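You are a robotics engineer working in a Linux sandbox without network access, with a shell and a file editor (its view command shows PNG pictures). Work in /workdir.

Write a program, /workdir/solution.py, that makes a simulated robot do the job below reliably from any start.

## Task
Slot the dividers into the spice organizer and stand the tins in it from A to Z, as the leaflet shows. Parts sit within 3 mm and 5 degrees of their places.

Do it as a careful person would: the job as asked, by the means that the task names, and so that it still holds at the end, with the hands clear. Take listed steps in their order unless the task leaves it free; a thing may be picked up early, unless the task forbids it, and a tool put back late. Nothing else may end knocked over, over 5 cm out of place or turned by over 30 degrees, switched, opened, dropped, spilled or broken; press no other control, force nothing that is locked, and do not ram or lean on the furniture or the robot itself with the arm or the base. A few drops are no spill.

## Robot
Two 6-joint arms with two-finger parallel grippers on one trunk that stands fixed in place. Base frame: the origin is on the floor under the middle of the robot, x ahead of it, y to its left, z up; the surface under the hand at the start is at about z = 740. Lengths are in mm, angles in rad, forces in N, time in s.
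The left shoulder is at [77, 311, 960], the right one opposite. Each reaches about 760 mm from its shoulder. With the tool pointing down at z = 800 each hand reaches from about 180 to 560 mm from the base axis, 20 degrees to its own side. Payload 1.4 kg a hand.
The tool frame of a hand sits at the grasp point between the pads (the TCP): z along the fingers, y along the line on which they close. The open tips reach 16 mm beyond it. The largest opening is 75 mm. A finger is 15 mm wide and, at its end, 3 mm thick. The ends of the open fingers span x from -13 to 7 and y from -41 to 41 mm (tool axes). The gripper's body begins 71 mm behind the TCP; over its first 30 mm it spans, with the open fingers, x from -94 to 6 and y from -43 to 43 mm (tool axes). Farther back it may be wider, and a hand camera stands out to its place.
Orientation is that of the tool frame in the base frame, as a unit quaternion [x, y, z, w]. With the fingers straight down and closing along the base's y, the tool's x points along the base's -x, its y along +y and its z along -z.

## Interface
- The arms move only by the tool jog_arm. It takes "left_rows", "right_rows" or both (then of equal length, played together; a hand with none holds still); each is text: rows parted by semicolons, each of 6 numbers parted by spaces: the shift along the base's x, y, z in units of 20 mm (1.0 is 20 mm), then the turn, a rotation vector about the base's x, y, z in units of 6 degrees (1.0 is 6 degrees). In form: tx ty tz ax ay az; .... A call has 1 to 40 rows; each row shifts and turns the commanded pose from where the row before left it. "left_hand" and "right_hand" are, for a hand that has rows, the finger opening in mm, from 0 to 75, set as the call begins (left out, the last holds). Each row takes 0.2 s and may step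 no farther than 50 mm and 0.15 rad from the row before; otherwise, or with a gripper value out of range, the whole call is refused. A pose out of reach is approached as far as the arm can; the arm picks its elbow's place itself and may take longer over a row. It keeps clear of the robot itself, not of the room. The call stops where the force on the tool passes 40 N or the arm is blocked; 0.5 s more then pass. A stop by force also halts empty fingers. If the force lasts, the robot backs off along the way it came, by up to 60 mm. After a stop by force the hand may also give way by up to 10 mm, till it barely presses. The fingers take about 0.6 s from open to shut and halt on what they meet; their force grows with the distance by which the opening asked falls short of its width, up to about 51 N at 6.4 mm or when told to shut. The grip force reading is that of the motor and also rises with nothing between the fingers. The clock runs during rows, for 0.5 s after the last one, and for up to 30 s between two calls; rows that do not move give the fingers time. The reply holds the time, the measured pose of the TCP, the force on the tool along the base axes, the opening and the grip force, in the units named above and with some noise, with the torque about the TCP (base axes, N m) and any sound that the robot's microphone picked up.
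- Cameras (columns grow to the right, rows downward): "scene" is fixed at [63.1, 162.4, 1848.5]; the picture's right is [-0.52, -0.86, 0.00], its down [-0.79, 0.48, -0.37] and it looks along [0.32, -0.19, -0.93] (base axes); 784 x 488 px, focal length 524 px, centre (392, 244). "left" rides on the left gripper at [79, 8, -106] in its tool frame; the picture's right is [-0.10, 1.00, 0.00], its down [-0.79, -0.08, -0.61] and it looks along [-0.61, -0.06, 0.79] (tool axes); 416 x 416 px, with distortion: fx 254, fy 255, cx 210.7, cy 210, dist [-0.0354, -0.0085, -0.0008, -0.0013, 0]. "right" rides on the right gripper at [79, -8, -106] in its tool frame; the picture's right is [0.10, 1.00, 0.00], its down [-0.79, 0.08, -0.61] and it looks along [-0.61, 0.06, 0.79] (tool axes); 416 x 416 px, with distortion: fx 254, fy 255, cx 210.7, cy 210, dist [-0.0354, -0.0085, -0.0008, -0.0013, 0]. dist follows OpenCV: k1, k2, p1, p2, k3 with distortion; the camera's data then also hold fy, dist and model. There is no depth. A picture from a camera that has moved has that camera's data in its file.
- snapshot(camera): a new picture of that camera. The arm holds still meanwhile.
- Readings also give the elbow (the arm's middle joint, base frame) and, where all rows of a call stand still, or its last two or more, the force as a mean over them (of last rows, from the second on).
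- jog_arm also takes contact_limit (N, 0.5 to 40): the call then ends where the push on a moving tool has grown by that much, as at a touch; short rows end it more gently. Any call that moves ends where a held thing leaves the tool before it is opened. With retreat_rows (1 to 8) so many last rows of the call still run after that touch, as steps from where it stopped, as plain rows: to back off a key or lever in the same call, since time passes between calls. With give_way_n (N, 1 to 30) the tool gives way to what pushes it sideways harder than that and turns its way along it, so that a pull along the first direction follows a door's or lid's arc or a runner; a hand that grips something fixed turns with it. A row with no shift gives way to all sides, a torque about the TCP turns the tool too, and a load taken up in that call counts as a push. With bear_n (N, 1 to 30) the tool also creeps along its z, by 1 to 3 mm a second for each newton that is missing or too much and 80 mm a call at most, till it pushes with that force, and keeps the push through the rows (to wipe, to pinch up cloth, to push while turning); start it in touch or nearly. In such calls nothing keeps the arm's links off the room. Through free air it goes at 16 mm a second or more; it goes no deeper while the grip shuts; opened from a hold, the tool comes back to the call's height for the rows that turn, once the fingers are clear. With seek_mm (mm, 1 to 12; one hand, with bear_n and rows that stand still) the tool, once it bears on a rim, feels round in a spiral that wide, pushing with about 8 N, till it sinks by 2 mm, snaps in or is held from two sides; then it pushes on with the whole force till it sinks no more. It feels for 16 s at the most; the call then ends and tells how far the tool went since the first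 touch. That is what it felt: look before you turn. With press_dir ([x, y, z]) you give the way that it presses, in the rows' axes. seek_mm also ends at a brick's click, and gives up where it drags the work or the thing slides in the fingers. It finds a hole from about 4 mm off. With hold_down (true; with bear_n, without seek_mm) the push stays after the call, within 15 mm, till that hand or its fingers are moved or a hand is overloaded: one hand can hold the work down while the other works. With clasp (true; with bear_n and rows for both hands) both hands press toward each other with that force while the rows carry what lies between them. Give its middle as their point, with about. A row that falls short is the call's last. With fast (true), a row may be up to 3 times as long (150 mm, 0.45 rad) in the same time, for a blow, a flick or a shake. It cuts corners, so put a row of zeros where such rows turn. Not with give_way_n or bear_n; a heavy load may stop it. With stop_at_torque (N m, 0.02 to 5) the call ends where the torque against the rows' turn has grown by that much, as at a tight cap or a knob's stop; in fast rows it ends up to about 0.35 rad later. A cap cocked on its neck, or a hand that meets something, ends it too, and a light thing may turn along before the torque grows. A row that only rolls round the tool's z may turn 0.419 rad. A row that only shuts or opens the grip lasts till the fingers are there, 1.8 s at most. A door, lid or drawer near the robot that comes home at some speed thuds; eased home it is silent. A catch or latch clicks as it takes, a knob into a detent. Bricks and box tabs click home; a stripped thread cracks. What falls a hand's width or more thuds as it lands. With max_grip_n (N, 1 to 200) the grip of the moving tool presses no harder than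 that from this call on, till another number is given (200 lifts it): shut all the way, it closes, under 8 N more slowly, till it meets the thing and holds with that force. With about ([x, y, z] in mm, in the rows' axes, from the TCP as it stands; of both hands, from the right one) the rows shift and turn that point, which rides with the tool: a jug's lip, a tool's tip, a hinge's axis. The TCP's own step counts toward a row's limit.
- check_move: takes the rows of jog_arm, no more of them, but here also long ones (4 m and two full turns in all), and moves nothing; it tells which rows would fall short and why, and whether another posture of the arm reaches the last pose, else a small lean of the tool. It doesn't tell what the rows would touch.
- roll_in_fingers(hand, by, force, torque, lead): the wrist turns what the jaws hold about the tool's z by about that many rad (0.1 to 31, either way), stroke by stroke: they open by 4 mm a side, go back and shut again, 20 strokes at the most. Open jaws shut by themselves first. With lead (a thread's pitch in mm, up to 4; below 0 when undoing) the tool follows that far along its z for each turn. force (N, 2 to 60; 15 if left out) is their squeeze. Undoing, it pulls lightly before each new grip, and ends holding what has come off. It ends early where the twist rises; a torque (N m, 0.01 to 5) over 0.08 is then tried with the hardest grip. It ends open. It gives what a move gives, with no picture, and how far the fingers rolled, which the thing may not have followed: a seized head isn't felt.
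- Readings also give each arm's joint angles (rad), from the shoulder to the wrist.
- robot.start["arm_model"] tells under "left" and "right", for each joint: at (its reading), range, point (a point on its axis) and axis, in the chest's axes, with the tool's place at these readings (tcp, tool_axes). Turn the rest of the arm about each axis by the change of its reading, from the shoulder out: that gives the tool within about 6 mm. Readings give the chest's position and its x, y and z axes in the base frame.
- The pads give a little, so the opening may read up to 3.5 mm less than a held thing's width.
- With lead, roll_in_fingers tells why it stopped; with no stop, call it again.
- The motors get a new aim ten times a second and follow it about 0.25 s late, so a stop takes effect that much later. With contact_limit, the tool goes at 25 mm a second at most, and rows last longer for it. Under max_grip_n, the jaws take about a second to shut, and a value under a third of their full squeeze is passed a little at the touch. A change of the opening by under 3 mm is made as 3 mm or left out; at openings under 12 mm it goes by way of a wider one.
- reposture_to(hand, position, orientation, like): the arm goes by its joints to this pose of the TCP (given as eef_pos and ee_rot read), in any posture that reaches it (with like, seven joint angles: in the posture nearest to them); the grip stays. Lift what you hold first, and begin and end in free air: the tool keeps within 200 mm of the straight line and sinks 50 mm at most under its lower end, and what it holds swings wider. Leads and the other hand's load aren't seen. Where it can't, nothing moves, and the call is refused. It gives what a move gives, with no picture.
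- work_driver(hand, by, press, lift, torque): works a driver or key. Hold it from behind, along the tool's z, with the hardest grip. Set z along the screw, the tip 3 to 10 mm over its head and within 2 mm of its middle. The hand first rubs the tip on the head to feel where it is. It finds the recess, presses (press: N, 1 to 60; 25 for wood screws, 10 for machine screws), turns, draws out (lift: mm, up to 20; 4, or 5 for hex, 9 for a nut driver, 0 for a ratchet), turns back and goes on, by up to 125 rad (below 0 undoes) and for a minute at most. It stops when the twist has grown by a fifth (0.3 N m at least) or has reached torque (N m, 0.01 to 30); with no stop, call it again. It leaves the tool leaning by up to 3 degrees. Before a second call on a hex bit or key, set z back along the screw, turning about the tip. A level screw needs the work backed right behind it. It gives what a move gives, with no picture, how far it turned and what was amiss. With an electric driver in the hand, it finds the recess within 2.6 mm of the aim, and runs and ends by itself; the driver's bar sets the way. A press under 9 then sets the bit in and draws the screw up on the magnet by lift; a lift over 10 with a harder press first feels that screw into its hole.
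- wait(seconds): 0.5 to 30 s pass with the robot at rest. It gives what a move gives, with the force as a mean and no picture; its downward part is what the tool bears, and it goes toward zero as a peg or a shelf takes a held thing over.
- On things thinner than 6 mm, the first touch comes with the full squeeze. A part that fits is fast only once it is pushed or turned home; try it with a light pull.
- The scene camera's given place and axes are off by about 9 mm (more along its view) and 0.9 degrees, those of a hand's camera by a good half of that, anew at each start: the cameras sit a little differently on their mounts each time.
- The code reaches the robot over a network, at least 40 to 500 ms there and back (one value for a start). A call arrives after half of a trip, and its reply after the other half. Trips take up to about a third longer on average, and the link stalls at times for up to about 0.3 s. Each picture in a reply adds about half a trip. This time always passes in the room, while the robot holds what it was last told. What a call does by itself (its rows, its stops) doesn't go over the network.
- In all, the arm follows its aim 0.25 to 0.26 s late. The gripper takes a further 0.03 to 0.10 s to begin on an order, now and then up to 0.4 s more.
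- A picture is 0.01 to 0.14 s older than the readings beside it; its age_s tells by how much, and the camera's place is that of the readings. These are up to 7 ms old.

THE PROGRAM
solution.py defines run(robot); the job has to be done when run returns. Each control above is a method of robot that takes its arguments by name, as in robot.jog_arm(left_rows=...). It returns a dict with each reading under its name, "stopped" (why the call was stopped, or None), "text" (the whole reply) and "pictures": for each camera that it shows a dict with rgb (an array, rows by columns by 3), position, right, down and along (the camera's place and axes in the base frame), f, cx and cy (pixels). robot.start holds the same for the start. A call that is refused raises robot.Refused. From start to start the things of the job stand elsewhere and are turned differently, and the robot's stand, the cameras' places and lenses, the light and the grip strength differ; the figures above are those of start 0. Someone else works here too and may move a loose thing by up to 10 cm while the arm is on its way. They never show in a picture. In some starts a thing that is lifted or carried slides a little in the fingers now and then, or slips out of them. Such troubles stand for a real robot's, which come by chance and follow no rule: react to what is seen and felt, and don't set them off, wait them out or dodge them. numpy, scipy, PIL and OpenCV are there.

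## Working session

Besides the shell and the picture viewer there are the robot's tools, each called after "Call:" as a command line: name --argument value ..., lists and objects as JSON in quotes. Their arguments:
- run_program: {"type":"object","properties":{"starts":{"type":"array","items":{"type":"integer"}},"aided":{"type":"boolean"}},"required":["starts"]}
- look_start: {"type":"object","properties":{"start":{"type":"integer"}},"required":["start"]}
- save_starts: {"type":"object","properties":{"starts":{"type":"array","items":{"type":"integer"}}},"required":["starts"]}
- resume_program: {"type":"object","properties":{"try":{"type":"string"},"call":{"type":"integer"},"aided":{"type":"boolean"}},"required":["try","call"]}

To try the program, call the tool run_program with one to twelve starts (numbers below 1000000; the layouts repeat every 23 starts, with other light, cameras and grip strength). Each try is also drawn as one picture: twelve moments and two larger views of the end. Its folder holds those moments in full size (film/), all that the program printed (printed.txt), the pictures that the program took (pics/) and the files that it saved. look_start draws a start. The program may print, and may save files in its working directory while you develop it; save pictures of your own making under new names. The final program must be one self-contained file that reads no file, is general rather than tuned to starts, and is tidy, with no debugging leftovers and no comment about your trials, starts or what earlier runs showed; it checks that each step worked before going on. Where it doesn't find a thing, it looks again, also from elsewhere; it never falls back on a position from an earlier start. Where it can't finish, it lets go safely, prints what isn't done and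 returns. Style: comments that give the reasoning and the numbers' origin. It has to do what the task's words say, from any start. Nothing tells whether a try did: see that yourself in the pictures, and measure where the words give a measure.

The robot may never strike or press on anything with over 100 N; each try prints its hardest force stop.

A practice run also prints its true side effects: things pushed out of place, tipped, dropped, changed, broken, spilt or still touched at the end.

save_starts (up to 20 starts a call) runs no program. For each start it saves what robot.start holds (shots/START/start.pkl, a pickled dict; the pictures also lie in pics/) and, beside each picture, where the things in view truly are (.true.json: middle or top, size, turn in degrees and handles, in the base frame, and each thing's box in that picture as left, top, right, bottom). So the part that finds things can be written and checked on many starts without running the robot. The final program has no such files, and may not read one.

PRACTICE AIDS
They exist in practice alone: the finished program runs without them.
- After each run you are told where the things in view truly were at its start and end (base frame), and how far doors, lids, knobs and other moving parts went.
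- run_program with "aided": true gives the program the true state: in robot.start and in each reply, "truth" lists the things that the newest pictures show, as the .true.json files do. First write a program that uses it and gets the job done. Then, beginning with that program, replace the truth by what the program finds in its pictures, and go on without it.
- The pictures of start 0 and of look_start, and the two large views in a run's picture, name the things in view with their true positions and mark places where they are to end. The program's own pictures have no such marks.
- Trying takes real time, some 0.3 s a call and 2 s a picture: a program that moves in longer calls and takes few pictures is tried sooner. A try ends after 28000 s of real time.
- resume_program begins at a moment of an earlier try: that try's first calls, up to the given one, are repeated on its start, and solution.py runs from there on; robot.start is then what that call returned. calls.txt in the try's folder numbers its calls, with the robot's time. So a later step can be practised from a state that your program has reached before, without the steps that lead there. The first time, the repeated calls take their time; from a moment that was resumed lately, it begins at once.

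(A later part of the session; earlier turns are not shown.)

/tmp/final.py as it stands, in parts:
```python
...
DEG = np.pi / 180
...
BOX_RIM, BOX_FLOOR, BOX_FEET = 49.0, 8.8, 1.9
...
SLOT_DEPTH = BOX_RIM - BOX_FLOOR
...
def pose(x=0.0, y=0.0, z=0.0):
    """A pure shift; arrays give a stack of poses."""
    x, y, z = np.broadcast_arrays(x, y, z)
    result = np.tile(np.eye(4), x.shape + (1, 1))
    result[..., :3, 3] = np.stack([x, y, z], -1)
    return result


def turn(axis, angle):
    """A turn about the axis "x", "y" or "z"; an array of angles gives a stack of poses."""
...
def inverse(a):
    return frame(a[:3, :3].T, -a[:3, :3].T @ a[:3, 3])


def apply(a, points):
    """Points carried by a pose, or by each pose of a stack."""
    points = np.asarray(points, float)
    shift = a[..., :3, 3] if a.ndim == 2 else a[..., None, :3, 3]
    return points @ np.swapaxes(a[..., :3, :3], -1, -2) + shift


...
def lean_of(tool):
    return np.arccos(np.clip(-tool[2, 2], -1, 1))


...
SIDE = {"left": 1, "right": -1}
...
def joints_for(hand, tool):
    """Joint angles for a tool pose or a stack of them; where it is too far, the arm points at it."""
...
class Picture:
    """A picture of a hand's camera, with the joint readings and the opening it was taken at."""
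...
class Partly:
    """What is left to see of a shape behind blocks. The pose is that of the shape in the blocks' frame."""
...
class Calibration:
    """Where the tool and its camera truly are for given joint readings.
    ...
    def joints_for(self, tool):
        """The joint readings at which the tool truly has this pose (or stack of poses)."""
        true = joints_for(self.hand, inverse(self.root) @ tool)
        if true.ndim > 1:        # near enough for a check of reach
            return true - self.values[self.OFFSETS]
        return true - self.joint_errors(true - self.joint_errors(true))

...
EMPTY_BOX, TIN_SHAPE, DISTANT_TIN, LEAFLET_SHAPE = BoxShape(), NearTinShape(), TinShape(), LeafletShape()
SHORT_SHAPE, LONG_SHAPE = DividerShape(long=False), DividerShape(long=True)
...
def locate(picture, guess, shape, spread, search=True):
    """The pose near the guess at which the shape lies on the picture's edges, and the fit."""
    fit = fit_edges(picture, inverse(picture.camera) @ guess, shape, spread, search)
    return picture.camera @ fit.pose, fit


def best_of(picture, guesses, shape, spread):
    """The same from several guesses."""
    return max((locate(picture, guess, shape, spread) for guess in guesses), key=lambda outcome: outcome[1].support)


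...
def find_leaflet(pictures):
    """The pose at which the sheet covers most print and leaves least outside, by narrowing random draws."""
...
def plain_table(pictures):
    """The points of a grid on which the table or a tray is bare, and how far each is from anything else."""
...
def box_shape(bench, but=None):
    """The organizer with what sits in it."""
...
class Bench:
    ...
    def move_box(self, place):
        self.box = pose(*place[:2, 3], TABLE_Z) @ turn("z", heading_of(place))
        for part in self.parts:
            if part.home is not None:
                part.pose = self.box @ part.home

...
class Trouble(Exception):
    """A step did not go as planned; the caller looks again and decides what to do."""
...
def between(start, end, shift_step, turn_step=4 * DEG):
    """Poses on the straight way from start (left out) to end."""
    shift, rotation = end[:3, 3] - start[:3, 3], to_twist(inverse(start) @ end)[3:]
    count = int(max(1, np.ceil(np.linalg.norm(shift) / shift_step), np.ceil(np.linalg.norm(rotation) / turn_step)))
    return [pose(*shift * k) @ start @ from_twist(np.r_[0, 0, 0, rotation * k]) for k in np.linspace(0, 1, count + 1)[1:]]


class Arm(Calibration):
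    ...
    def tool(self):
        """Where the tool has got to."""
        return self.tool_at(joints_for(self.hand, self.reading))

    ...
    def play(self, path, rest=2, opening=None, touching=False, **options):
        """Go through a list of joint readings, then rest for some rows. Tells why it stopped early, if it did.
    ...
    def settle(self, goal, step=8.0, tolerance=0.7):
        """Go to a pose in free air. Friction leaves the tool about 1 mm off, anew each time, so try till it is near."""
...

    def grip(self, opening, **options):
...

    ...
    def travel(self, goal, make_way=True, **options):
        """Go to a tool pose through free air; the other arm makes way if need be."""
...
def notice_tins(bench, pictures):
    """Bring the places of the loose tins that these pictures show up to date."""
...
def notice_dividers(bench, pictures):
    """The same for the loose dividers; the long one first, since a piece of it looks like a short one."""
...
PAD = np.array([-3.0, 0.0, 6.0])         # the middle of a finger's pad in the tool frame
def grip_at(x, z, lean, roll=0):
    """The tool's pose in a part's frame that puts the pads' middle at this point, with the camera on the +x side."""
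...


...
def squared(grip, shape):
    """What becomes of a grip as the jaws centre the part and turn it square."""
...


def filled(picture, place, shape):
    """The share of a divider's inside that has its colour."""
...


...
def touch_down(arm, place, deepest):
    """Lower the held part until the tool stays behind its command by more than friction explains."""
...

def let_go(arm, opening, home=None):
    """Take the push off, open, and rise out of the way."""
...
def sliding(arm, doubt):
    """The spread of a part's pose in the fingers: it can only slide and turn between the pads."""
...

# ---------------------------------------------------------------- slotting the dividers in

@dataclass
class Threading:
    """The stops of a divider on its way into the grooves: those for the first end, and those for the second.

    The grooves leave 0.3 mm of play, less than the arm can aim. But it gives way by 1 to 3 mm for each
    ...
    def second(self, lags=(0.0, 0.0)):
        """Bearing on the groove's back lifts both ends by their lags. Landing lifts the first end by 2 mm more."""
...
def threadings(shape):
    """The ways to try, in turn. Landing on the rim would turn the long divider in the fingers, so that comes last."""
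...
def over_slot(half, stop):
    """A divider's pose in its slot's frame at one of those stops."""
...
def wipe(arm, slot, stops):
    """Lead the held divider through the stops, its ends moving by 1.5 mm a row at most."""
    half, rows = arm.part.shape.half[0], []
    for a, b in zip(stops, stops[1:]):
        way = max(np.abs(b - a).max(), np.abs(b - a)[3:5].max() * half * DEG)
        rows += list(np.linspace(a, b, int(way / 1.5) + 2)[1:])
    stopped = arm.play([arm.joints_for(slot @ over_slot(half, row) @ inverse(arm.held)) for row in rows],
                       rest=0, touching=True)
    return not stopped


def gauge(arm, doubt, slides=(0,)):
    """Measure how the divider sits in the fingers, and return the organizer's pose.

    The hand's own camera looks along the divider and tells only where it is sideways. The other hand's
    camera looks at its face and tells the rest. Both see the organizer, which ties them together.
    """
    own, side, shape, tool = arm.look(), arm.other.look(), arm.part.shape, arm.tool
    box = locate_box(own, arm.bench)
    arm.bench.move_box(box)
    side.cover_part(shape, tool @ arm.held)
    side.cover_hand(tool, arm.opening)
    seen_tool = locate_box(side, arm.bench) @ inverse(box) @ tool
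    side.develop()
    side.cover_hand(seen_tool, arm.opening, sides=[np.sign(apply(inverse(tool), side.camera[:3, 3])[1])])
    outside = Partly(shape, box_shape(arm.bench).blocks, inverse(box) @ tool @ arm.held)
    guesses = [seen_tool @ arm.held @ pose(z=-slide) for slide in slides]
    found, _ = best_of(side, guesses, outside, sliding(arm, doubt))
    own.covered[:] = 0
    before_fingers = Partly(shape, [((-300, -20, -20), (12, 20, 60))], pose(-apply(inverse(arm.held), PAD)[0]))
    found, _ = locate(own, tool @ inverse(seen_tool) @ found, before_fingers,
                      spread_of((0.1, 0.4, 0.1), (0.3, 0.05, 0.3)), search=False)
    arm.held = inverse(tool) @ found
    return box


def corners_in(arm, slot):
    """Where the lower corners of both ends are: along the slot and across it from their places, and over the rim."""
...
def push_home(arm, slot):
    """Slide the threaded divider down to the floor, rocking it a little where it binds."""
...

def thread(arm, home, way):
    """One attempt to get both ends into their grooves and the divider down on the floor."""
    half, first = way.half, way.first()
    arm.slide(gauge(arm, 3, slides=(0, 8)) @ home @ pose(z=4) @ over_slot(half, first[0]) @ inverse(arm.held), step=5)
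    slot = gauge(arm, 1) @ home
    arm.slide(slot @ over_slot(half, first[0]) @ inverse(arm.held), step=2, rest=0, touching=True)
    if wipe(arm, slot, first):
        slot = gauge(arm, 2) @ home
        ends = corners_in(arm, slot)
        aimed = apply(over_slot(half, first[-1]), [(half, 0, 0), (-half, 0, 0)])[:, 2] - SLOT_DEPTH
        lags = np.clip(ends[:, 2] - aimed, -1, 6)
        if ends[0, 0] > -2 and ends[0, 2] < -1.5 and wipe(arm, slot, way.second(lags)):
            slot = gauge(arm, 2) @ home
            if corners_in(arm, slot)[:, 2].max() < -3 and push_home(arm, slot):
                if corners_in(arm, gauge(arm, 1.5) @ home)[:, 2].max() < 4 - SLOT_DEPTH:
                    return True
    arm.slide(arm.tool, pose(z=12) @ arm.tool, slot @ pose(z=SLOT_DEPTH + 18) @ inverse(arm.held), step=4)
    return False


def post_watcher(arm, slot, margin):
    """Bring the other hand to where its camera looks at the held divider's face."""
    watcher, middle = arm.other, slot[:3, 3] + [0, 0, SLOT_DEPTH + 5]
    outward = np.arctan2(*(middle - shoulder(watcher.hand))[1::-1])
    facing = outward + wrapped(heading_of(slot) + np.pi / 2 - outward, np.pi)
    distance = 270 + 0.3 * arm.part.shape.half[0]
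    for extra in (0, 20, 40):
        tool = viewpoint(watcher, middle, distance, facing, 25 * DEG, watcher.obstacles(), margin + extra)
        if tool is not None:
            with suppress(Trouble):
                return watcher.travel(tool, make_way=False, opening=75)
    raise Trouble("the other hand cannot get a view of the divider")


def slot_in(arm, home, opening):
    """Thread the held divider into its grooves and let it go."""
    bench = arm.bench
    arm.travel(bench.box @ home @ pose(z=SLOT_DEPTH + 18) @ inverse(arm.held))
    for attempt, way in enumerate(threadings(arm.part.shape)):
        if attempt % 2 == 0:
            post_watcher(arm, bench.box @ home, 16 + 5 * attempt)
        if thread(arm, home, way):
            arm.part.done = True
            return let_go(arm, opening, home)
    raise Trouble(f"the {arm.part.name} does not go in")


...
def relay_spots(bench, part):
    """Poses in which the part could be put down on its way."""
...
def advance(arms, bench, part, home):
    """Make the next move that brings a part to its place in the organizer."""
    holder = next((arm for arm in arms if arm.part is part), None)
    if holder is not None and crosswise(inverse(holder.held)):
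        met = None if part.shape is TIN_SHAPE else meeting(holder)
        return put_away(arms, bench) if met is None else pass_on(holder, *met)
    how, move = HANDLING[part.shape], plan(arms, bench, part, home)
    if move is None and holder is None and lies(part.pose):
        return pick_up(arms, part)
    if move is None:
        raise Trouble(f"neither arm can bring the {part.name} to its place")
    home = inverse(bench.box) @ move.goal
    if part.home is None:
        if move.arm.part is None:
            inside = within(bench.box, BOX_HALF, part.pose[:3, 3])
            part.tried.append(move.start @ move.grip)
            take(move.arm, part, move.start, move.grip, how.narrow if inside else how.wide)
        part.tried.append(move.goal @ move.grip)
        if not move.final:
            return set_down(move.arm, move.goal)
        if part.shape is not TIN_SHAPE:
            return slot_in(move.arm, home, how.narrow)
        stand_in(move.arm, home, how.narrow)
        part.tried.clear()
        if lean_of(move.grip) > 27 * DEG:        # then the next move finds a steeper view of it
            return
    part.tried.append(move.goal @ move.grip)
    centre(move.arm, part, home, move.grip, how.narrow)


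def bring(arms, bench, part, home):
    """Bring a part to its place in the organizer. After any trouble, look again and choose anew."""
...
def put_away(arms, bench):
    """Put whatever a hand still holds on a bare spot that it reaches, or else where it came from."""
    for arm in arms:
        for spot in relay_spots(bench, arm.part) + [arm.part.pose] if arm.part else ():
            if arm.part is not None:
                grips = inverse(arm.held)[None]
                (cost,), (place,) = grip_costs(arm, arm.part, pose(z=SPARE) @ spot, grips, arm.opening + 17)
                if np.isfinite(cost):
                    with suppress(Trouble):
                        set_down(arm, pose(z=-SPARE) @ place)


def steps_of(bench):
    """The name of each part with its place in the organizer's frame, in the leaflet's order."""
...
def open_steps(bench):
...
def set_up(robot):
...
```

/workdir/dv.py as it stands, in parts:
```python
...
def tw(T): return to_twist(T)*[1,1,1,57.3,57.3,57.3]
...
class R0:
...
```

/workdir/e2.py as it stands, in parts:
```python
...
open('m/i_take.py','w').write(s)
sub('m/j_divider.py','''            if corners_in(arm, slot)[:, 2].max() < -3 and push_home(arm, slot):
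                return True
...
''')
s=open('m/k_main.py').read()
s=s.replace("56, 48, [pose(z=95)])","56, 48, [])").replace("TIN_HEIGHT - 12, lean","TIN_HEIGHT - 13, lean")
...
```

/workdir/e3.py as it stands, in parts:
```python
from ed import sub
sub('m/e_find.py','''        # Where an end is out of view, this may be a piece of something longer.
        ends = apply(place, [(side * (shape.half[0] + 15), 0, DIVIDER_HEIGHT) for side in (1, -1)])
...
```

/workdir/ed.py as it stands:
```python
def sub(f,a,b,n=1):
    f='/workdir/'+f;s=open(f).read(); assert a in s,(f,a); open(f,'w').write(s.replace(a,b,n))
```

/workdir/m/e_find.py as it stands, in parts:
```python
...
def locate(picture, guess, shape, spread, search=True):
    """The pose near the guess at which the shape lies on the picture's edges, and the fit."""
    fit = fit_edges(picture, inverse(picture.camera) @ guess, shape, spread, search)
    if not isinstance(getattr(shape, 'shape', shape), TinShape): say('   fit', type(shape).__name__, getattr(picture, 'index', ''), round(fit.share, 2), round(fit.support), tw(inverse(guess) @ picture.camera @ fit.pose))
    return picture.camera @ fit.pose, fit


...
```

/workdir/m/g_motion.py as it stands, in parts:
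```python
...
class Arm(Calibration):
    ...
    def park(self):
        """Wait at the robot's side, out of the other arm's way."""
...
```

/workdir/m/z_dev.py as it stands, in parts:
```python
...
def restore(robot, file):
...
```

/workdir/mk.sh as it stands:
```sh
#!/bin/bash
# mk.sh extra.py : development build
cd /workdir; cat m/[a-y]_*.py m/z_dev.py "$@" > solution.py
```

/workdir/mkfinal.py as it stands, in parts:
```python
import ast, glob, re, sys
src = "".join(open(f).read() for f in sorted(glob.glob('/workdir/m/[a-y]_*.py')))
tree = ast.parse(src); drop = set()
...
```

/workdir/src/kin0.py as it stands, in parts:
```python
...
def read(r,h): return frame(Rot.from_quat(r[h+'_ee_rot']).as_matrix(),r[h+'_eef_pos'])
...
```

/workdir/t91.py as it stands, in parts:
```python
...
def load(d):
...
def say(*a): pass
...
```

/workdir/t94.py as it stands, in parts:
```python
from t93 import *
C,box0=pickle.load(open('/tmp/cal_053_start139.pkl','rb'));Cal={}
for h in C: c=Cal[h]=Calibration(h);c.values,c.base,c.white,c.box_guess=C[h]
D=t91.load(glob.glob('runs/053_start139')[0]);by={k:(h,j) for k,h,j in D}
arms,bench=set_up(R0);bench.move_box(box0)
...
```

```bash
cd /workdir && cp -r m m_old5 && cat > /tmp/e4.py <<'EOF'
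import sys,re; sys.path.insert(0,'/workdir')
from ed import sub
J='m/j_divider.py'
sub(J,'''    stopped = arm.play([arm.joints_for(slot @ over_slot(half, row) @ inverse(arm.held)) for row in rows],
                       rest=0, touching=True)
    return not stopped


def gauge(arm, doubt, slides=(0,)):
''','''    tools = [slot @ over_slot(half, row) @ inverse(arm.held) for row in rows]
    return not arm.play([arm.joints_for(tool) for tool in between(arm.aim, tools[0], 5) + tools[1:]], rest=0, touching=True)


def slips_of(arm):
    """Poses in the tool frame to which the divider may have slid and turned; neighbours are 9 mm apart at its ends."""
    pad, half = pose(*apply(inverse(arm.held), PAD)), arm.part.shape.half[0]
    turns = np.arange(-6, 7) * 9 / half
    return [arm.held @ pose(z=-slide) @ pad @ turn("y", angle) @ inverse(pad)
            for slide, angle in product((0, 8, 16), turns[np.abs(turns) < 40 * DEG])]


def gauge(arm, doubt, seated=False):
''')
sub(J,'''    outside = Partly(shape, box_shape(arm.bench).blocks, inverse(box) @ tool @ arm.held)
    guesses = [seen_tool @ arm.held @ pose(z=-slide) for slide in slides]
    found, _ = best_of(side, guesses, outside, sliding(arm, doubt))
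    say('   filled', filled(side, found, shape))
''','''    # A slip has to fit clearly better to be believed. A seated divider is too well hidden to look for one.
    guesses = [(arm.held, doubt, 1.15)] + [(held, 3, 1) for held in slips_of(arm) if not seated]
    blocks, options = box_shape(arm.bench).blocks, []
    for held, spread, trust in guesses:
        outside = Partly(shape, blocks, inverse(box) @ tool @ held)
        found, fit = locate(side, seen_tool @ held, outside, sliding(arm, spread))
        options.append((trust * fit.support * filled(side, found, shape) ** 2, fit.share, found))
    _, share, found = max(options, key=lambda option: option[0])
    say('   gauge', getattr(side, 'index', ''), np.argmax([o[0] for o in options]), round(share, 2), round(filled(side, found, shape), 2), tw(inverse(seen_tool @ arm.held) @ found))
    if share < 0.17:             # the divider itself gives 0.25 or more
        raise Trouble(f"it cannot be seen how the {arm.part.name} sits in the fingers")
''')
s=open('/workdir/'+J).read()
a=s.index('def thread(arm, home, way):');b=s.index('def post_watcher')
s=s[:a]+'''def shifted(arm, grip):
    """Whether the divider has slid or turned so far that the fingers no longer hold it firmly."""
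    now = inverse(arm.held)
    return abs((apply(now, PAD) - apply(grip, PAD))[2]) > 7 or now[:3, 2] @ grip[:3, 2] < np.cos(9 * DEG)


def on_rim(slot, side):
    """The pose in which a divider stands on the rim, well beside its grooves."""
    return slot @ pose(y=15 * side, z=SLOT_DEPTH)


def take_anew(arm, slot, grip, opening):
    """Stand the divider on the rim and move the fingers back to their grip. Between them it cannot fall over."""
    rest = on_rim(slot, side=-np.sign(apply(inverse(slot), arm.other.tool[:3, 3])[1]))
    arm.slide(pose(z=15) @ rest @ inverse(arm.held), step=4, rest=0)
    arm.settle(pose(z=4) @ rest @ inverse(arm.held), step=3)
    touch_down(arm, rest, 9)
    arm.slide(arm.tool, step=3, rest=0)
    arm.grip(opening)
    arm.settle(rest @ grip, step=3, tolerance=1.5)
    arm.grip(0)
    arm.held = inverse(squared(inverse(rest) @ arm.tool, arm.part.shape))
    arm.slide(pose(z=10) @ arm.aim, slot @ HOVER @ inverse(arm.held), step=4)


def thread(arm, home, grip, way):
    """One attempt to get both ends into their grooves and the divider down on the floor."""
    half, first = way.half, way.first()
    arm.slide(arm.bench.box @ home @ pose(z=4) @ over_slot(half, first[0]) @ inverse(arm.held), step=5)
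    slot = gauge(arm, 1) @ home
    say('  hover', corners_in(arm, slot)[0, 2].round(1))
    if shifted(arm, grip):
        return False
    arm.slide(slot @ over_slot(half, first[0]) @ inverse(arm.held), step=2, rest=0, touching=True)
    if not wipe(arm, slot, first):
        return False
    slot = gauge(arm, 2) @ home
    ends = corners_in(arm, slot)
    aimed = apply(over_slot(half, first[-1]), [(half, 0, 0), (-half, 0, 0)])[:, 2] - SLOT_DEPTH
    lags = np.clip(ends[:, 2] - aimed, -1, 6)
    say('  lags', lags)
    if shifted(arm, grip) or ends[0, 0] < -2 or ends[0, 2] > -1.5 or not wipe(arm, slot, way.second(lags)):
        return False
    slot = gauge(arm, 2) @ home
    if shifted(arm, grip) or corners_in(arm, slot)[:, 2].max() > -3 or not push_home(arm, slot):
        return False
    return corners_in(arm, gauge(arm, 1.5, seated=True) @ home)[:, 2].max() < 4 - SLOT_DEPTH


'''+s[b:]
a=s.index('def slot_in(')
s=s[:a]+'''def slot_in(arm, home, grip, opening):
    """Thread the held divider into its grooves and let it go."""
    bench = arm.bench
    arm.travel(bench.box @ home @ HOVER @ inverse(arm.held))
    for attempt, way in enumerate(threadings(arm.part.shape)):
        if attempt % 2 == 0:
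            post_watcher(arm, bench.box @ home, 16 + 5 * attempt)
        slot = gauge(arm, 3) @ home
        if shifted(arm, grip):
            print(f"the {arm.part.name} has shifted in the fingers")
            take_anew(arm, slot, grip, opening)
            gauge(arm, 3)
        if thread(arm, home, grip, way):
            say('RESULT', arm.part.name, attempt, True)
            arm.part.done = True
            return let_go(arm, opening, home)
        say('RESULT', arm.part.name, attempt, False)
        lift = max(12, 6 - corners_in(arm, bench.box @ home)[:, 2].min())
        arm.slide(arm.tool, pose(z=lift) @ arm.tool, bench.box @ home @ HOVER @ inverse(arm.held), step=4)
    raise Trouble(f"the {arm.part.name} does not go in")
'''
s=s.replace('''slotting the dividers in

@dataclass''','''slotting the dividers in

HOVER = pose(z=SLOT_DEPTH + 18)          # where a divider waits over its place


@dataclass''')
open('/workdir/'+J,'w').write(s)
K='m/k_main.py'
sub(K,"return slot_in(move.arm, home, how.narrow)","return slot_in(move.arm, home, squared(move.grip, part.shape), how.narrow)")
sub(K,'''    """Put whatever a hand still holds on a bare spot that it reaches, or else where it came from."""
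    for arm in arms:
        for spot in relay_spots(bench, arm.part) + [arm.part.pose] if arm.part else ():
''','''    """Put whatever a hand still holds on a bare spot that it reaches, else where it came from, else on the organizer."""
    for arm in [arm for arm in arms if arm.part is not None]:
        home = bench.box @ dict(steps_of(bench))[arm.part.name]
        last = home if arm.part.shape is TIN_SHAPE else on_rim(home, side=1)
        for spot in relay_spots(bench, arm.part) + [arm.part.pose, last]:
''')
sub('m/e_find.py',"if not isinstance(getattr(shape, 'shape', shape), TinShape): say(","if not isinstance(getattr(shape, 'shape', shape), TinShape) and __import__('sys')._getframe(1).f_code.co_name != 'gauge': say(")
EOF
python3 /tmp/e4.py && python3 mkfinal.py /tmp/final.py; grep -n "best_of" m/*.py | cut -c1-80; cat x20.py | head -30
cat > t95.py <<'EOF'
# state of try 053_start139 after its 4th divider's first wipe, for a resume
from dv import *
import t91
C,box0=pickle.load(open('/tmp/cal_053_start139.pkl','rb'));Cal={}
for h in C: c=Cal[h]=Calibration(h);c.values,c.base,c.white,c.box_guess=C[h]
D=t91.load(glob.glob('runs/053_start139')[0]);P=[Picture(Cal[h],j,75) for k,h,j in D[:26]]
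arms,bench=set_up(R0);bench.move_box(box0);bench.leaflet,bench.bare=find_leaflet(P),plain_table(P);notice_tins(bench,P);notice_dividers(bench,P)
sh=sorted(bench.parts[:5],key=lambda p:(p.lost,p.lost or p.pose[0,3]));print([None if p.pose is None else p.pose[:2,3] for p in sh])
for p,(n,home) in list(zip(sh,steps_of(bench)))[:3]: p.home=home;p.lost=False
bench.move_box(box0)
st=dict(arms=[dict(values=C[h][0],base=C[h][1],white=C[h][2],box_guess=C[h][3],held=inverse(grip_at(-3,23,10)) if h=='right' else None,part=bench.parts.index(sh[3]) if h=='right' else None) for h in SIDE],
  box=bench.box,leaflet=bench.leaflet,bare=bench.bare,parts=[(p.pose,p.lost,p.home) for p in bench.parts])
pickle.dump(st,open('/workdir/st139.pkl','wb'));print(tw(steps_of(bench)[3][1]), tw(inverse(bench.box@steps_of(bench)[3][1])@Picture(Cal['right'],[j for k,h,j in D if k==189][0],4).tool@grip_at(0,25,10).T@np.eye(4))[:1])
own=Picture(Cal['right'],[j for k,h,j in D if k==189][0],4);print(tw(inverse(bench.box)@own.tool@inverse(grip_at(0,25,10))))
EOF
python3 t95.py; sed -n 184,200p runs/053_start139/calls.txt | tr '\n' ';'
```

```text
unused top []
unused in edges {'eye'}
unused in edges {'eye'}
long [] lines 2654
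m/e_find.py:27:def best_of(picture, guesses, shape, spread):
m/e_find.py:36:    return best_of(picture, guesses, shape, spread)
m/h_survey.py:86:                place, fit = best_of(picture, guesses, outside_
import glob
def main(robot):
    robot.n=N0
    arms,bench=restore(robot,glob.glob(f'/workdir/runs/{RUN}*/cp{N0}.pkl')[0])
    assemble(arms,bench)
    inspect(arms, bench, dict(steps_of(bench)))
[array([ 324.9 , -420.45]), array([ 361.13, -421.93]), array([ 397.28, -423.9 ]), array([ 433.45, -425.61]), array([ 469.22, -427.35])]
[55.    0.    8.8   0.    0.   90.01] [-3.11]
[ 54.57   1.05  69.97   0.39   0.09 -90.39]
184 384.4 s snapshot;185 386.4 s jog_arm;186 386.5 s snapshot;187 386.8 s snapshot;188 388.1 s jog_arm;189 395.9 s jog_arm;190 396.1 s snapshot;191 396.3 s snapshot;192 399.6 s jog_arm;193 399.8 s snapshot;194 400.0 s snapshot;195 402.7 s jog_arm;196 402.8 s snapshot;197 403.1 s snapshot;198 405.1 s jog_arm;199 405.2 s snapshot;200 405.5 s snapshot;
```

```bash
cd /workdir && cat > /tmp/e5.py <<'EOF'
import sys,re; sys.path.insert(0,'/workdir')
from ed import sub
J='m/j_divider.py'
sub(J,'''def thread(arm, home, grip, way):
    """One attempt to get both ends into their grooves and the divider down on the floor."""
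    half, first = way.half, way.first()
    arm.slide(arm.bench.box @ home @ pose(z=4) @ over_slot(half, first[0]) @ inverse(arm.held), step=5)
''','''def thread(arm, home, grip, opening, way):
    """One attempt to get both ends into their grooves and the divider down on the floor."""
    half, first = way.half, way.first()
    slot = gauge(arm, 3) @ home
    if shifted(arm, grip):
        print(f"the {arm.part.name} has shifted in the fingers")
        take_anew(arm, slot, grip, opening)
        slot = gauge(arm, 3) @ home
    arm.slide(slot @ pose(z=4) @ over_slot(half, first[0]) @ inverse(arm.held), step=5)
''')
sub(J,'''        slot = gauge(arm, 3) @ home
        if shifted(arm, grip):
            print(f"the {arm.part.name} has shifted in the fingers")
            take_anew(arm, slot, grip, opening)
            gauge(arm, 3)
        if thread(arm, home, grip, way):
''','''        if thread(arm, home, grip, opening, way):
''')
EOF
python3 /tmp/e5.py
cat > x21.py <<'EOF'
def main(robot):
    global take
    robot.n=189
    arms,bench=restore(robot,'/workdir/st139.pkl');arm=arms[1];part=arm.part
    home=pose(55,0,BOX_FLOOR)@turn('z',-np.pi/2);grip=grip_at(0,25,10)
    slot=gauge(arm,2)@home;say('shifted',shifted(arm,grip))
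    lift = max(12, 6 - corners_in(arm, bench.box @ home)[:, 2].min())
    arm.slide(arm.tool, pose(z=lift) @ arm.tool, bench.box @ home @ HOVER @ inverse(arm.held), step=4)
    slot_in(arm,home,grip,14)
    _take=take
    def take(arm,part,place,grip,opening):
        x=apply(grip,PAD)[0];_take(arm,part,place,grip_at(x,37,lean_of(grip)/DEG+(22 if part.shape is SHORT_SHAPE else 10)),opening)
    for name,home in open_steps(bench)[:2]:
        part=[p for p in bench.parts if p.name==name and not p.done][0]
        bring(arms,bench,part,home)
    for a in arms: a.park()
EOF
./mk.sh x21.py && python3 -c "import solution"
```

```text
(no output)
```

Call:
resume_program --try "053_start139" --call 189 --aided false

```text
start 139: the program ran to its end; ended at 659 s after 131 calls; force stops 0; side effects: none; picture: runs/054_start139/film.png
truly, at the start (base frame, mm): spice organizer middle [471.0, -120.0, 764.0], turned -91.0 degrees; short divider middle [324.0, -418.0, 764.0], turned -93.0 degrees; short divider middle [360.0, -420.0, 764.0], turned -93.0 degrees; short divider middle [396.0, -421.0, 764.0], turned -93.0 degrees; short divider middle [432.0, -423.0, 764.0], turned -93.0 degrees; short divider middle [468.0, -425.0, 764.0], turned -93.0 degrees; long divider middle [461.0, -533.0, 764.0], turned -3.0 degrees; anise tin middle [585.0, -107.0, 775.0], turned -18.0 degrees; basil tin middle [348.0, 11.0, 775.0], turned -172.0 degrees; chili tin middle [527.0, -444.0, 779.0], turned 38.0 degrees; dill tin middle [423.0, 218.0, 779.0], turned -139.0 degrees; fennel tin middle [617.0, -184.0, 775.0], turned -153.0 degrees; ginger tin middle [320.0, -203.0, 775.0], turned 3.0 degrees; mace tin middle [750.0, 296.0, 775.0], turned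 179.0 degrees; nutmeg tin middle [421.0, -627.0, 775.0], turned 80.0 degrees; oregano tin middle [561.0, 345.0, 775.0], turned 46.0 degrees
truly, at the end (base frame, mm): spice organizer middle [471.0, -120.0, 764.0], turned -91.0 degrees; short divider middle [472.0, -10.0, 769.0], turned -1.0 degrees; short divider middle [472.0, -65.0, 769.0], turned -1.0 degrees; short divider middle [471.0, -120.0, 769.0], turned -1.0 degrees; short divider middle [470.0, -175.0, 769.0], turned -1.0 degrees; short divider middle [470.0, -230.0, 769.0], turned -1.0 degrees; long divider middle [471.0, -121.0, 769.0], turned 89.0 degrees; anise tin middle [585.0, -107.0, 775.0], turned -18.0 degrees; basil tin middle [348.0, 11.0, 775.0], turned -172.0 degrees; chili tin middle [528.0, -444.0, 779.0], turned 38.0 degrees; dill tin middle [423.0, 218.0, 779.0], turned -139.0 degrees; fennel tin middle [617.0, -184.0, 775.0], turned -153.0 degrees; ginger tin middle [320.0, -203.0, 775.0], turned 3.0 degrees; mace tin middle [750.0, 296.0, 775.0], turned 179.0 degrees; nutmeg tin middle [421.0, -627.0, 775.0], turned 80.0 degrees; oregano tin middle [561.0, 345.0, 775.0], turned 46.0 degrees
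the short divider has shifted in the fingers
the short divider has shifted in the fingers
the long divider has shifted in the fingers
```

```bash
cd /workdir && grep -E "gauge|down|RESULT|shifted|PLAN|ends|TROUBLE|!!" runs/054_start139/log.txt | cut -c1-160
```

```text
   gauge 1 7 0.43 0.98 [-11.02  -0.02 -14.18  -0.    19.25   0.  ]
shifted True
  ends [-11.1  -1.1 -28.4  -2.4  -2.4  15. ] F [ 1.78  0.84 -0.6 ] held [-2.71 44.15] 9.2
   gauge 3 0 0.41 0.98 [-0.62  0.06 -1.03  0.01  0.35 -0.  ]
  down 5 [-1.03 -0.18  3.75] [ 1.09  0.04 -1.25 -0.19 -0.09 -0.05]
   gauge 5 0 0.47 0.98 [ 1.    0.02 -0.11  0.    0.32 -0.  ]
   gauge 7 0 0.4 0.98 [ 0.67  0.04  0.66 -0.   -0.24 -0.  ]
  ends [ -0.7  -3.2   6.3  -0.  -11.4  15.8] F [-2.39 -0.45 -0.59] held [ 2.12 27.  ] -10.0
   gauge 9 0 0.4 0.98 [-0.12  0.04 -0.67  0.   -0.25 -0.  ]
  ends [-0.1  0.  -6.9  0.4 -3.4  3.3] F [-2.99 -0.46 -0.49] held [ 2.37 27.65] -10.2
   gauge 11 0 0.51 0.98 [ 0.46  0.03 -0.42  0.01  0.   -0.  ]
  ends [ 0.1  0.5 -7.9  0.1  0.7 -8.1] F [2.38 1.24 0.39] held [ 1.91 28.07] -10.2
   gauge 13 0 0.45 0.96 [-0.09 -0.03 -0.53 -0.01  0.43 -0.  ]
  ends [  0.1  -0.2 -40.9   0.1  -0.3 -40.6] F [1.43 0.62 5.99] held [ 1.75 28.63] -9.8
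RESULT short divider 0 True
PLAN short divider right lean 10 x 0.0 roll 0 cost 0.8 True [ 469.22 -427.35]
   gauge 18 0 0.43 0.97 [ 1.66  0.07  2.    0.01  0.71 -0.  ]
  down 5 [ 1.16 -0.28  3.86] [-1.33  0.17 -1.12 -0.13  0.24 -0.08]
   gauge 20 0 0.39 0.97 [-1.59  0.02  0.86  0.    0.57 -0.  ]
   gauge 22 0 0.43 0.98 [ 0.04  0.02 -0.41  0.   -0.11  0.  ]
  ends [ -3.5  -4.7   7.1  -2.8 -12.3  16.5] F [-2.19 -0.65 -0.39] held [ 5.78 30.93] -9.8
   gauge 24 0 0.45 0.98 [-0.12  0.03 -0.54  0.01 -0.23 -0.  ]
  ends [ 0.8  0.8 -5.3  1.4 -3.3  5.1] F [ 3.49  0.27 -0.22] held [ 6.02 31.45] -10.0
   gauge 26 0 0.48 0.97 [1.51 0.01 0.03 0.   0.26 0.  ]
  ends [  2.    0.4 -10.7   2.    0.3 -10.1] F [-5.2  -0.79 -2.08] held [ 4.38 31.44] -9.8
   gauge 28 0 0.34 0.91 [-1.36  0.01  0.76  0.01  0.19  0.  ]
  ends [  0.9   0.  -38.9   0.9  -0.4 -39.2] F [-0.08  0.42  7.1 ] held [ 5.63 30.7 ] -9.6
RESULT short divider 0 True
PLAN long divider right lean 10 x -22.0 roll 0 cost 4.3 True [ 461.52 -535.83]
   gauge 32 0 0.55 0.99 [ 2.79  0.02  1.53  0.01 -0.45  0.  ]
  down 5 [-0.64  0.88  3.39] [-0.89 -0.51 -1.62  0.14  0.03  0.09]
   gauge 34 0 0.44 0.99 [-2.6  -0.02 -1.27 -0.    0.27 -0.  ]
   gauge 36 0 0.66 0.99 [ 0.23 -0.02  1.27 -0.   -0.11 -0.  ]
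  ends [ -9.1  -4.8   7.7  -5.  -27.4  54.3] F [-0.82  1.19 -0.69] held [-16.22  31.39] -9.7
   gauge 38 0 0.48 0.98 [ 0.17 -0.06 -1.18 -0.   -0.15 -0.01]
  ends [ 0.8  0.2 -8.9  1.2 -6.8  6.5] F [ 1.05 -2.48  0.59] held [-16.31  32.61] -9.8
   gauge 40 0 0.5 0.97 [-0.54 -0.03  0.13 -0.    0.15 -0.01]
  ends [  1.1   0.3 -12.1   1.2  -0.2  -6.7] F [-1.77  4.18 -0.87] held [-15.84  32.43] -9.7
   gauge 42 0 0.37 0.65 [-0.05 -0.01 -1.15 -0.   -0.16  0.  ]
  ends [  0.6  -0.2 -41.1   0.6  -0.6 -42.3] F [-0.93  0.44  3.5 ] held [-15.7   33.63] -9.8
RESULT long divider 0 True
```

```bash
cd /workdir && python3 mkfinal.py && python3 -c "import solution" && cp solution.py final_v2.py && grep -n "def slips_of" -A42 solution.py | cut -c1-135
```

```text
unused top []
unused in edges {'eye'}
unused in edges {'eye'}
long [] lines 2654
2169:def slips_of(arm):
2170-    """Poses in the tool frame to which the divider may have slid and turned; neighbours are 9 mm apart at its ends."""
2171-    pad, half = pose(*apply(inverse(arm.held), PAD)), arm.part.shape.half[0]
2172-    turns = np.arange(-6, 7) * 9 / half
2173-    return [arm.held @ pose(z=-slide) @ pad @ turn("y", angle) @ inverse(pad)
2174-            for slide, angle in product((0, 8, 16), turns[np.abs(turns) < 40 * DEG])]
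2175-
2176-
2177-def gauge(arm, doubt, seated=False):
2178-    """Measure how the divider sits in the fingers, and return the organizer's pose.
2179-
2180-    The hand's own camera looks along the divider and tells only where it is sideways. The other hand's
2181-    camera looks at its face and tells the rest. Both see the organizer, which ties them together.
2182-    """
2183-    own, side, shape, tool = arm.look(), arm.other.look(), arm.part.shape, arm.tool
2184-    box = locate_box(own, arm.bench)
2185-    arm.bench.move_box(box)
2186-    side.cover_part(shape, tool @ arm.held)
2187-    side.cover_hand(tool, arm.opening)
2188-    seen_tool = locate_box(side, arm.bench) @ inverse(box) @ tool
2189-    side.develop()
2190-    side.cover_hand(seen_tool, arm.opening, sides=[np.sign(apply(inverse(tool), side.camera[:3, 3])[1])])
2191-    # A slip has to fit clearly better to be believed. A seated divider is too well hidden to look for one.
2192-    guesses = [(arm.held, doubt, 1.15)] + [(held, 3, 1) for held in slips_of(arm) if not seated]
2193-    blocks, options = box_shape(arm.bench).blocks, []
2194-    for held, spread, trust in guesses:
2195-        outside = Partly(shape, blocks, inverse(box) @ tool @ held)
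2196-        found, fit = locate(side, seen_tool @ held, outside, sliding(arm, spread))
2197-        options.append((trust * fit.support * filled(side, found, shape) ** 2, fit.share, found))
2198-    _, share, found = max(options, key=lambda option: option[0])
2199-    if share < 0.17:             # the divider itself gives 0.25 or more
2200-        raise Trouble(f"it cannot be seen how the {arm.part.name} sits in the fingers")
2201-    own.covered[:] = 0
2202-    before_fingers = Partly(shape, [((-300, -20, -20), (12, 20, 60))], pose(-apply(inverse(arm.held), PAD)[0]))
2203-    found, _ = locate(own, tool @ inverse(seen_tool) @ found, before_fingers,
2204-                      spread_of((0.1, 0.4, 0.1), (0.3, 0.05, 0.3)), search=False)
2205-    arm.held = inverse(tool) @ found
2206-    return box
2207-
2208-
2209-def corners_in(arm, slot):
2210-    """Where the lower corners of both ends are: along the slot and across it from their places, and over the rim."""
2211-    ends = np.outer([1, -1], [arm.part.shape.half[0], 0, 0])
```

Call:
run_program --starts '[162,167,169,170]' --aided false

```text
start 162: the program ran to its end; ended at 1172 s after 556 calls; force stops 0; side effects: none; picture: runs/055_start162/film.png
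truly, at the start (base frame, mm): spice organizer middle [471.0, -120.0, 764.0], turned -91.0 degrees; short divider middle [324.0, -418.0, 764.0], turned -93.0 degrees; short divider middle [360.0, -420.0, 764.0], turned -93.0 degrees; short divider middle [396.0, -421.0, 764.0], turned -93.0 degrees; short divider middle [432.0, -423.0, 764.0], turned -93.0 degrees; short divider middle [468.0, -425.0, 764.0], turned -93.0 degrees; long divider middle [461.0, -533.0, 764.0], turned -3.0 degrees; anise tin middle [585.0, -107.0, 775.0], turned -18.0 degrees; basil tin middle [348.0, 11.0, 775.0], turned -172.0 degrees; chili tin middle [527.0, -444.0, 779.0], turned 38.0 degrees; dill tin middle [423.0, 218.0, 779.0], turned -139.0 degrees; fennel tin middle [617.0, -184.0, 775.0], turned -153.0 degrees; ginger tin middle [320.0, -203.0, 775.0], turned 3.0 degrees; mace tin middle [750.0, 296.0, 775.0], turned 179.0 degrees; nutmeg tin middle [421.0, -627.0, 775.0], turned 80.0 degrees; oregano tin middle [561.0, 345.0, 775.0], turned 46.0 degrees
truly, at the end (base frame, mm): spice organizer middle [471.0, -120.0, 764.0], turned -91.0 degrees; short divider middle [472.0, -10.0, 769.0], turned -1.0 degrees; short divider middle [472.0, -65.0, 769.0], turned -1.0 degrees; short divider middle [471.0, -120.0, 769.0], turned -1.0 degrees; short divider middle [471.0, -175.0, 769.0], turned -1.0 degrees; short divider middle [470.0, -230.0, 769.0], turned -1.0 degrees; long divider middle [471.0, -121.0, 769.0], turned 89.0 degrees; anise tin middle [500.0, 18.0, 784.0], turned 11.0 degrees; basil tin middle [499.0, -39.0, 784.0], turned -173.0 degrees; chili tin middle [499.0, -93.0, 784.0], turned 98.0 degrees; dill tin middle [498.0, -148.0, 784.0], turned -162.0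 degrees; fennel tin middle [498.0, -204.0, 784.0], turned -124.0 degrees; ginger tin middle [498.0, -259.0, 784.0], turned -65.0 degrees; mace tin middle [445.0, 17.0, 784.0], turned 126.0 degrees; nutmeg tin middle [445.0, -38.0, 784.0], turned 169.0 degrees; oregano tin middle [443.0, -92.0, 784.0], turned -15.0 degrees
the pepper tin is not where it was
All dividers and tins are in. The pepper tin is farthest from its place, by 1.4 mm.

start 167: the program ran to its end; ended at 1280 s after 599 calls; force stops 0; side effects: none; picture: runs/055_start167/film.png
truly, at the start (base frame, mm): spice organizer middle [347.0, -65.0, 764.0], turned -89.0 degrees; short divider middle [220.0, -390.0, 764.0], turned -90.0 degrees; short divider middle [256.0, -390.0, 764.0], turned -90.0 degrees; short divider middle [292.0, -390.0, 764.0], turned -90.0 degrees; short divider middle [328.0, -390.0, 764.0], turned -90.0 degrees; short divider middle [364.0, -390.0, 764.0], turned -90.0 degrees; long divider middle [362.0, -498.0, 764.0], turned 0.0 degrees; anise tin middle [477.0, 178.0, 779.0], turned -148.0 degrees; basil tin middle [516.0, -45.0, 775.0], turned 175.0 degrees; chili tin middle [480.0, -143.0, 775.0], turned 57.0 degrees; dill tin middle [362.0, 240.0, 779.0], turned -67.0 degrees; fennel tin middle [456.0, -238.0, 775.0], turned -172.0 degrees; ginger tin middle [330.0, 424.0, 775.0], turned -88.0 degrees; mace tin middle [276.0, 153.0, 779.0], turned -6.0 degrees; nutmeg tin middle [349.0, -604.0, 775.0], turned 151.0 degrees; oregano tin middle [227.0, 307.0, 779.0], turned 115.0 degrees
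truly, at the end (base frame, mm): spice organizer middle [346.0, -65.0, 764.0], turned -89.0 degrees; short divider middle [346.0, 46.0, 769.0], turned 1.0 degrees; short divider middle [346.0, -10.0, 769.0], turned 1.0 degrees; short divider middle [347.0, -64.0, 769.0], turned 0.0 degrees; short divider middle [347.0, -120.0, 769.0], turned 0.0 degrees; short divider middle [348.0, -175.0, 769.0], turned 0.0 degrees; long divider middle [347.0, -64.0, 769.0], turned 91.0 degrees; anise tin middle [372.0, 74.0, 784.0], turned 137.0 degrees; basil tin middle [373.0, 19.0, 784.0], turned -169.0 degrees; chili tin middle [373.0, -36.0, 784.0], turned 87.0 degrees; dill tin middle [375.0, -92.0, 784.0], turned -104.0 degrees; fennel tin middle [376.0, -146.0, 784.0], turned -103.0 degrees; ginger tin middle [375.0, -203.0, 784.0], turned 137.0 degrees; mace tin middle [317.0, 73.0, 784.0], turned 25.0 degrees; nutmeg tin middle [318.0, 18.0, 784.0], turned -119.0 degrees; oregano tin middle [318.0, -37.0, 784.0], turned 18.0 degrees
the anise tin slipped out of the fingers
the sumac tin is not where it was
All dividers and tins are in. The chili tin is farthest from its place, by 1.7 mm.

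start 169: the program ran to its end; ended at 1187 s after 500 calls; force stops 0; side effects: none; picture: runs/055_start169/film.png
truly, at the start (base frame, mm): spice organizer middle [462.0, -90.0, 764.0], turned -90.0 degrees; short divider middle [323.0, -389.0, 764.0], turned -93.0 degrees; short divider middle [359.0, -391.0, 764.0], turned -93.0 degrees; short divider middle [395.0, -393.0, 764.0], turned -93.0 degrees; short divider middle [431.0, -395.0, 764.0], turned -93.0 degrees; short divider middle [467.0, -397.0, 764.0], turned -93.0 degrees; long divider middle [459.0, -504.0, 764.0], turned -3.0 degrees; anise tin middle [496.0, 165.0, 779.0], turned 134.0 degrees; basil tin middle [328.0, -171.0, 775.0], turned -149.0 degrees; chili tin middle [481.0, -592.0, 775.0], turned 120.0 degrees; dill tin middle [493.0, 237.0, 779.0], turned -91.0 degrees; fennel tin middle [581.0, -192.0, 775.0], turned -39.0 degrees; ginger tin middle [334.0, -11.0, 775.0], turned 119.0 degrees; mace tin middle [589.0, -115.0, 775.0], turned -123.0 degrees; nutmeg tin middle [525.0, -440.0, 779.0], turned -98.0 degrees; oregano tin middle [413.0, 309.0, 779.0], turned 19.0 degrees
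truly, at the end (base frame, mm): spice organizer middle [462.0, -90.0, 764.0], turned -90.0 degrees; short divider middle [462.0, 20.0, 769.0], turned 0.0 degrees; short divider middle [462.0, -35.0, 769.0], turned 0.0 degrees; short divider middle [462.0, -90.0, 769.0], turned 0.0 degrees; short divider middle [462.0, -145.0, 769.0], turned 0.0 degrees; short divider middle [462.0, -200.0, 769.0], turned 0.0 degrees; long divider middle [462.0, -91.0, 769.0], turned 90.0 degrees; anise tin middle [491.0, 47.0, 784.0], turned 141.0 degrees; basil tin middle [489.0, -9.0, 784.0], turned -150.0 degrees; chili tin middle [489.0, -62.0, 784.0], turned -158.0 degrees; dill tin middle [490.0, -118.0, 784.0], turned -151.0 degrees; fennel tin middle [489.0, -173.0, 784.0], turned -2.0 degrees; ginger tin middle [490.0, -229.0, 784.0], turned 36.0 degrees; mace tin middle [433.0, 47.0, 784.0], turned -93.0 degrees; nutmeg tin middle [433.0, -8.0, 784.0], turned -38.0 degrees; oregano tin middle [434.0, -62.0, 784.0], turned -26.0 degrees
All dividers and tins are in. The nutmeg tin is farthest from its place, by 1.6 mm.

start 170: the program ran to its end; ended at 1158 s after 536 calls; force stops 0; side effects: none; picture: runs/055_start170/film.png
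truly, at the start (base frame, mm): spice organizer middle [408.0, -95.0, 764.0], turned -92.0 degrees; short divider middle [263.0, -380.0, 764.0], turned -90.0 degrees; short divider middle [299.0, -380.0, 764.0], turned -90.0 degrees; short divider middle [335.0, -380.0, 764.0], turned -90.0 degrees; short divider middle [371.0, -380.0, 764.0], turned -90.0 degrees; short divider middle [407.0, -380.0, 764.0], turned -90.0 degrees; long divider middle [406.0, -488.0, 764.0], turned 0.0 degrees; anise tin middle [320.0, 304.0, 779.0], turned 28.0 degrees; basil tin middle [269.0, -25.0, 775.0], turned 107.0 degrees; chili tin middle [287.0, -251.0, 775.0], turned 10.0 degrees; dill tin middle [387.0, 283.0, 779.0], turned 35.0 degrees; fennel tin middle [533.0, -213.0, 775.0], turned -174.0 degrees; ginger tin middle [398.0, 418.0, 775.0], turned -64.0 degrees; mace tin middle [306.0, 235.0, 779.0], turned -74.0 degrees; nutmeg tin middle [527.0, -447.0, 779.0], turned -172.0 degrees; oregano tin middle [562.0, 70.0, 775.0], turned 33.0 degrees
truly, at the end (base frame, mm): spice organizer middle [408.0, -95.0, 764.0], turned -92.0 degrees; short divider middle [411.0, 15.0, 769.0], turned -2.0 degrees; short divider middle [410.0, -40.0, 769.0], turned -2.0 degrees; short divider middle [408.0, -95.0, 769.0], turned -2.0 degrees; short divider middle [407.0, -150.0, 769.0], turned -2.0 degrees; short divider middle [405.0, -205.0, 769.0], turned -2.0 degrees; long divider middle [408.0, -96.0, 769.0], turned 88.0 degrees; anise tin middle [439.0, 43.0, 784.0], turned -4.0 degrees; basil tin middle [438.0, -13.0, 784.0], turned 81.0 degrees; chili tin middle [435.0, -68.0, 784.0], turned 53.0 degrees; dill tin middle [435.0, -123.0, 784.0], turned -19.0 degrees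; fennel tin middle [433.0, -178.0, 784.0], turned -139.0 degrees; ginger tin middle [431.0, -234.0, 784.0], turned -164.0 degrees; mace tin middle [385.0, 42.0, 784.0], turned -91.0 degrees; nutmeg tin middle [382.0, -11.0, 784.0], turned -114.0 degrees; oregano tin middle [381.0, -67.0, 784.0], turned 2.0 degrees
All dividers and tins are in. The chili tin is farthest from its place, by 1.7 mm.
```

```bash
cd /workdir && cat > tru2.py <<'EOF'
"""lines: bx by yaw | 5 shorts x y | long x y | 9 tins x y"""
import sys,numpy as np
cells=np.array([(55*c,55*r) for r in (.5,-.5) for c in np.arange(-2.5,3)])[:9]
for line in sys.stdin:
    n,*v=line.replace('|',' ').split();v=np.array(v,float);c,a=v[:2],np.radians(v[2]);P=v[3:].reshape(-1,2);sh,lo,t=P[:5],P[5],P[6:]
    R=lambda a:np.array([[np.cos(a),np.sin(a)],[-np.sin(a),np.cos(a)]])
    loc=(sh-c)@R(a).T;a+=np.clip(.6*np.polyfit(loc[:,0],loc[:,1],1)[0],-.009,.009);o=np.vstack([sh,lo,c]).mean(0)
    d=(np.vstack([sh,lo])-o)@R(a).T;d[:,0]-=55*np.round(d[:,0]/55)
    print(n,'dividers',np.linalg.norm(d,axis=1).max().round(1),'tins',np.linalg.norm((t-o)@R(a).T-cells,axis=1).round(1))
EOF
python3 tru2.py <<'EOF'
162 471 -120 -91 | 472 -10 472 -65 471 -120 471 -175 470 -230 | 471 -121 | 500 18 499 -39 499 -93 498 -148 498 -204 498 -259 445 17 445 -38 443 -92
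167 346 -65 -89 | 346 46 346 -10 347 -64 347 -120 348 -175 | 347 -64 | 372 74 373 19 373 -36 375 -92 376 -146 375 -203 317 73 318 18 318 -37
169 462 -90 -90 | 462 20 462 -35 462 -90 462 -145 462 -200 | 462 -91 | 491 47 489 -9 489 -62 490 -118 489 -173 490 -229 433 47 433 -8 434 -62
170 408 -95 -92 | 411 15 410 -40 408 -95 407 -150 405 -205 | 408 -96 | 439 43 438 -13 435 -68 435 -123 433 -178 431 -234 385 42 382 -11 381 -67
EOF
cat > t96.py <<'EOF'
"""last inspection pictures of each try of a run"""
import sys,glob,cv2,numpy as np,os
rows=[]
for d in sorted(glob.glob(f'/workdir/runs/{sys.argv[1]}*')):
    F=sorted([f for f in glob.glob(d+'/pics/*.png') if 'scene' not in f],key=lambda f:int(os.path.basename(f).split('_')[0]))[-4:]
    r=np.hstack([cv2.imread(f)[:300] for f in F]);cv2.putText(r,d[-8:],(3,18),0,.6,(0,255,255),2);rows.append(r)
cv2.imwrite('/workdir/v/s.png',np.vstack(rows))
EOF
python3 t96.py 055
```

```text
162 dividers 0.9 tins [1.1 1.2 0.  0.3 1.1 1.5 0.8 0.8 1. ]
167 dividers 0.9 tins [0.9 0.8 1.1 0.5 1.1 1.6 0.7 0.5 1. ]
169 dividers 0.9 tins [1.5 1.4 0.8 0.6 0.6 1.4 1.5 1.5 0.8]
170 dividers 0.9 tins [1.7 0.5 1.5 0.5 0.5 0.7 1.1 1.4 0.5]
```

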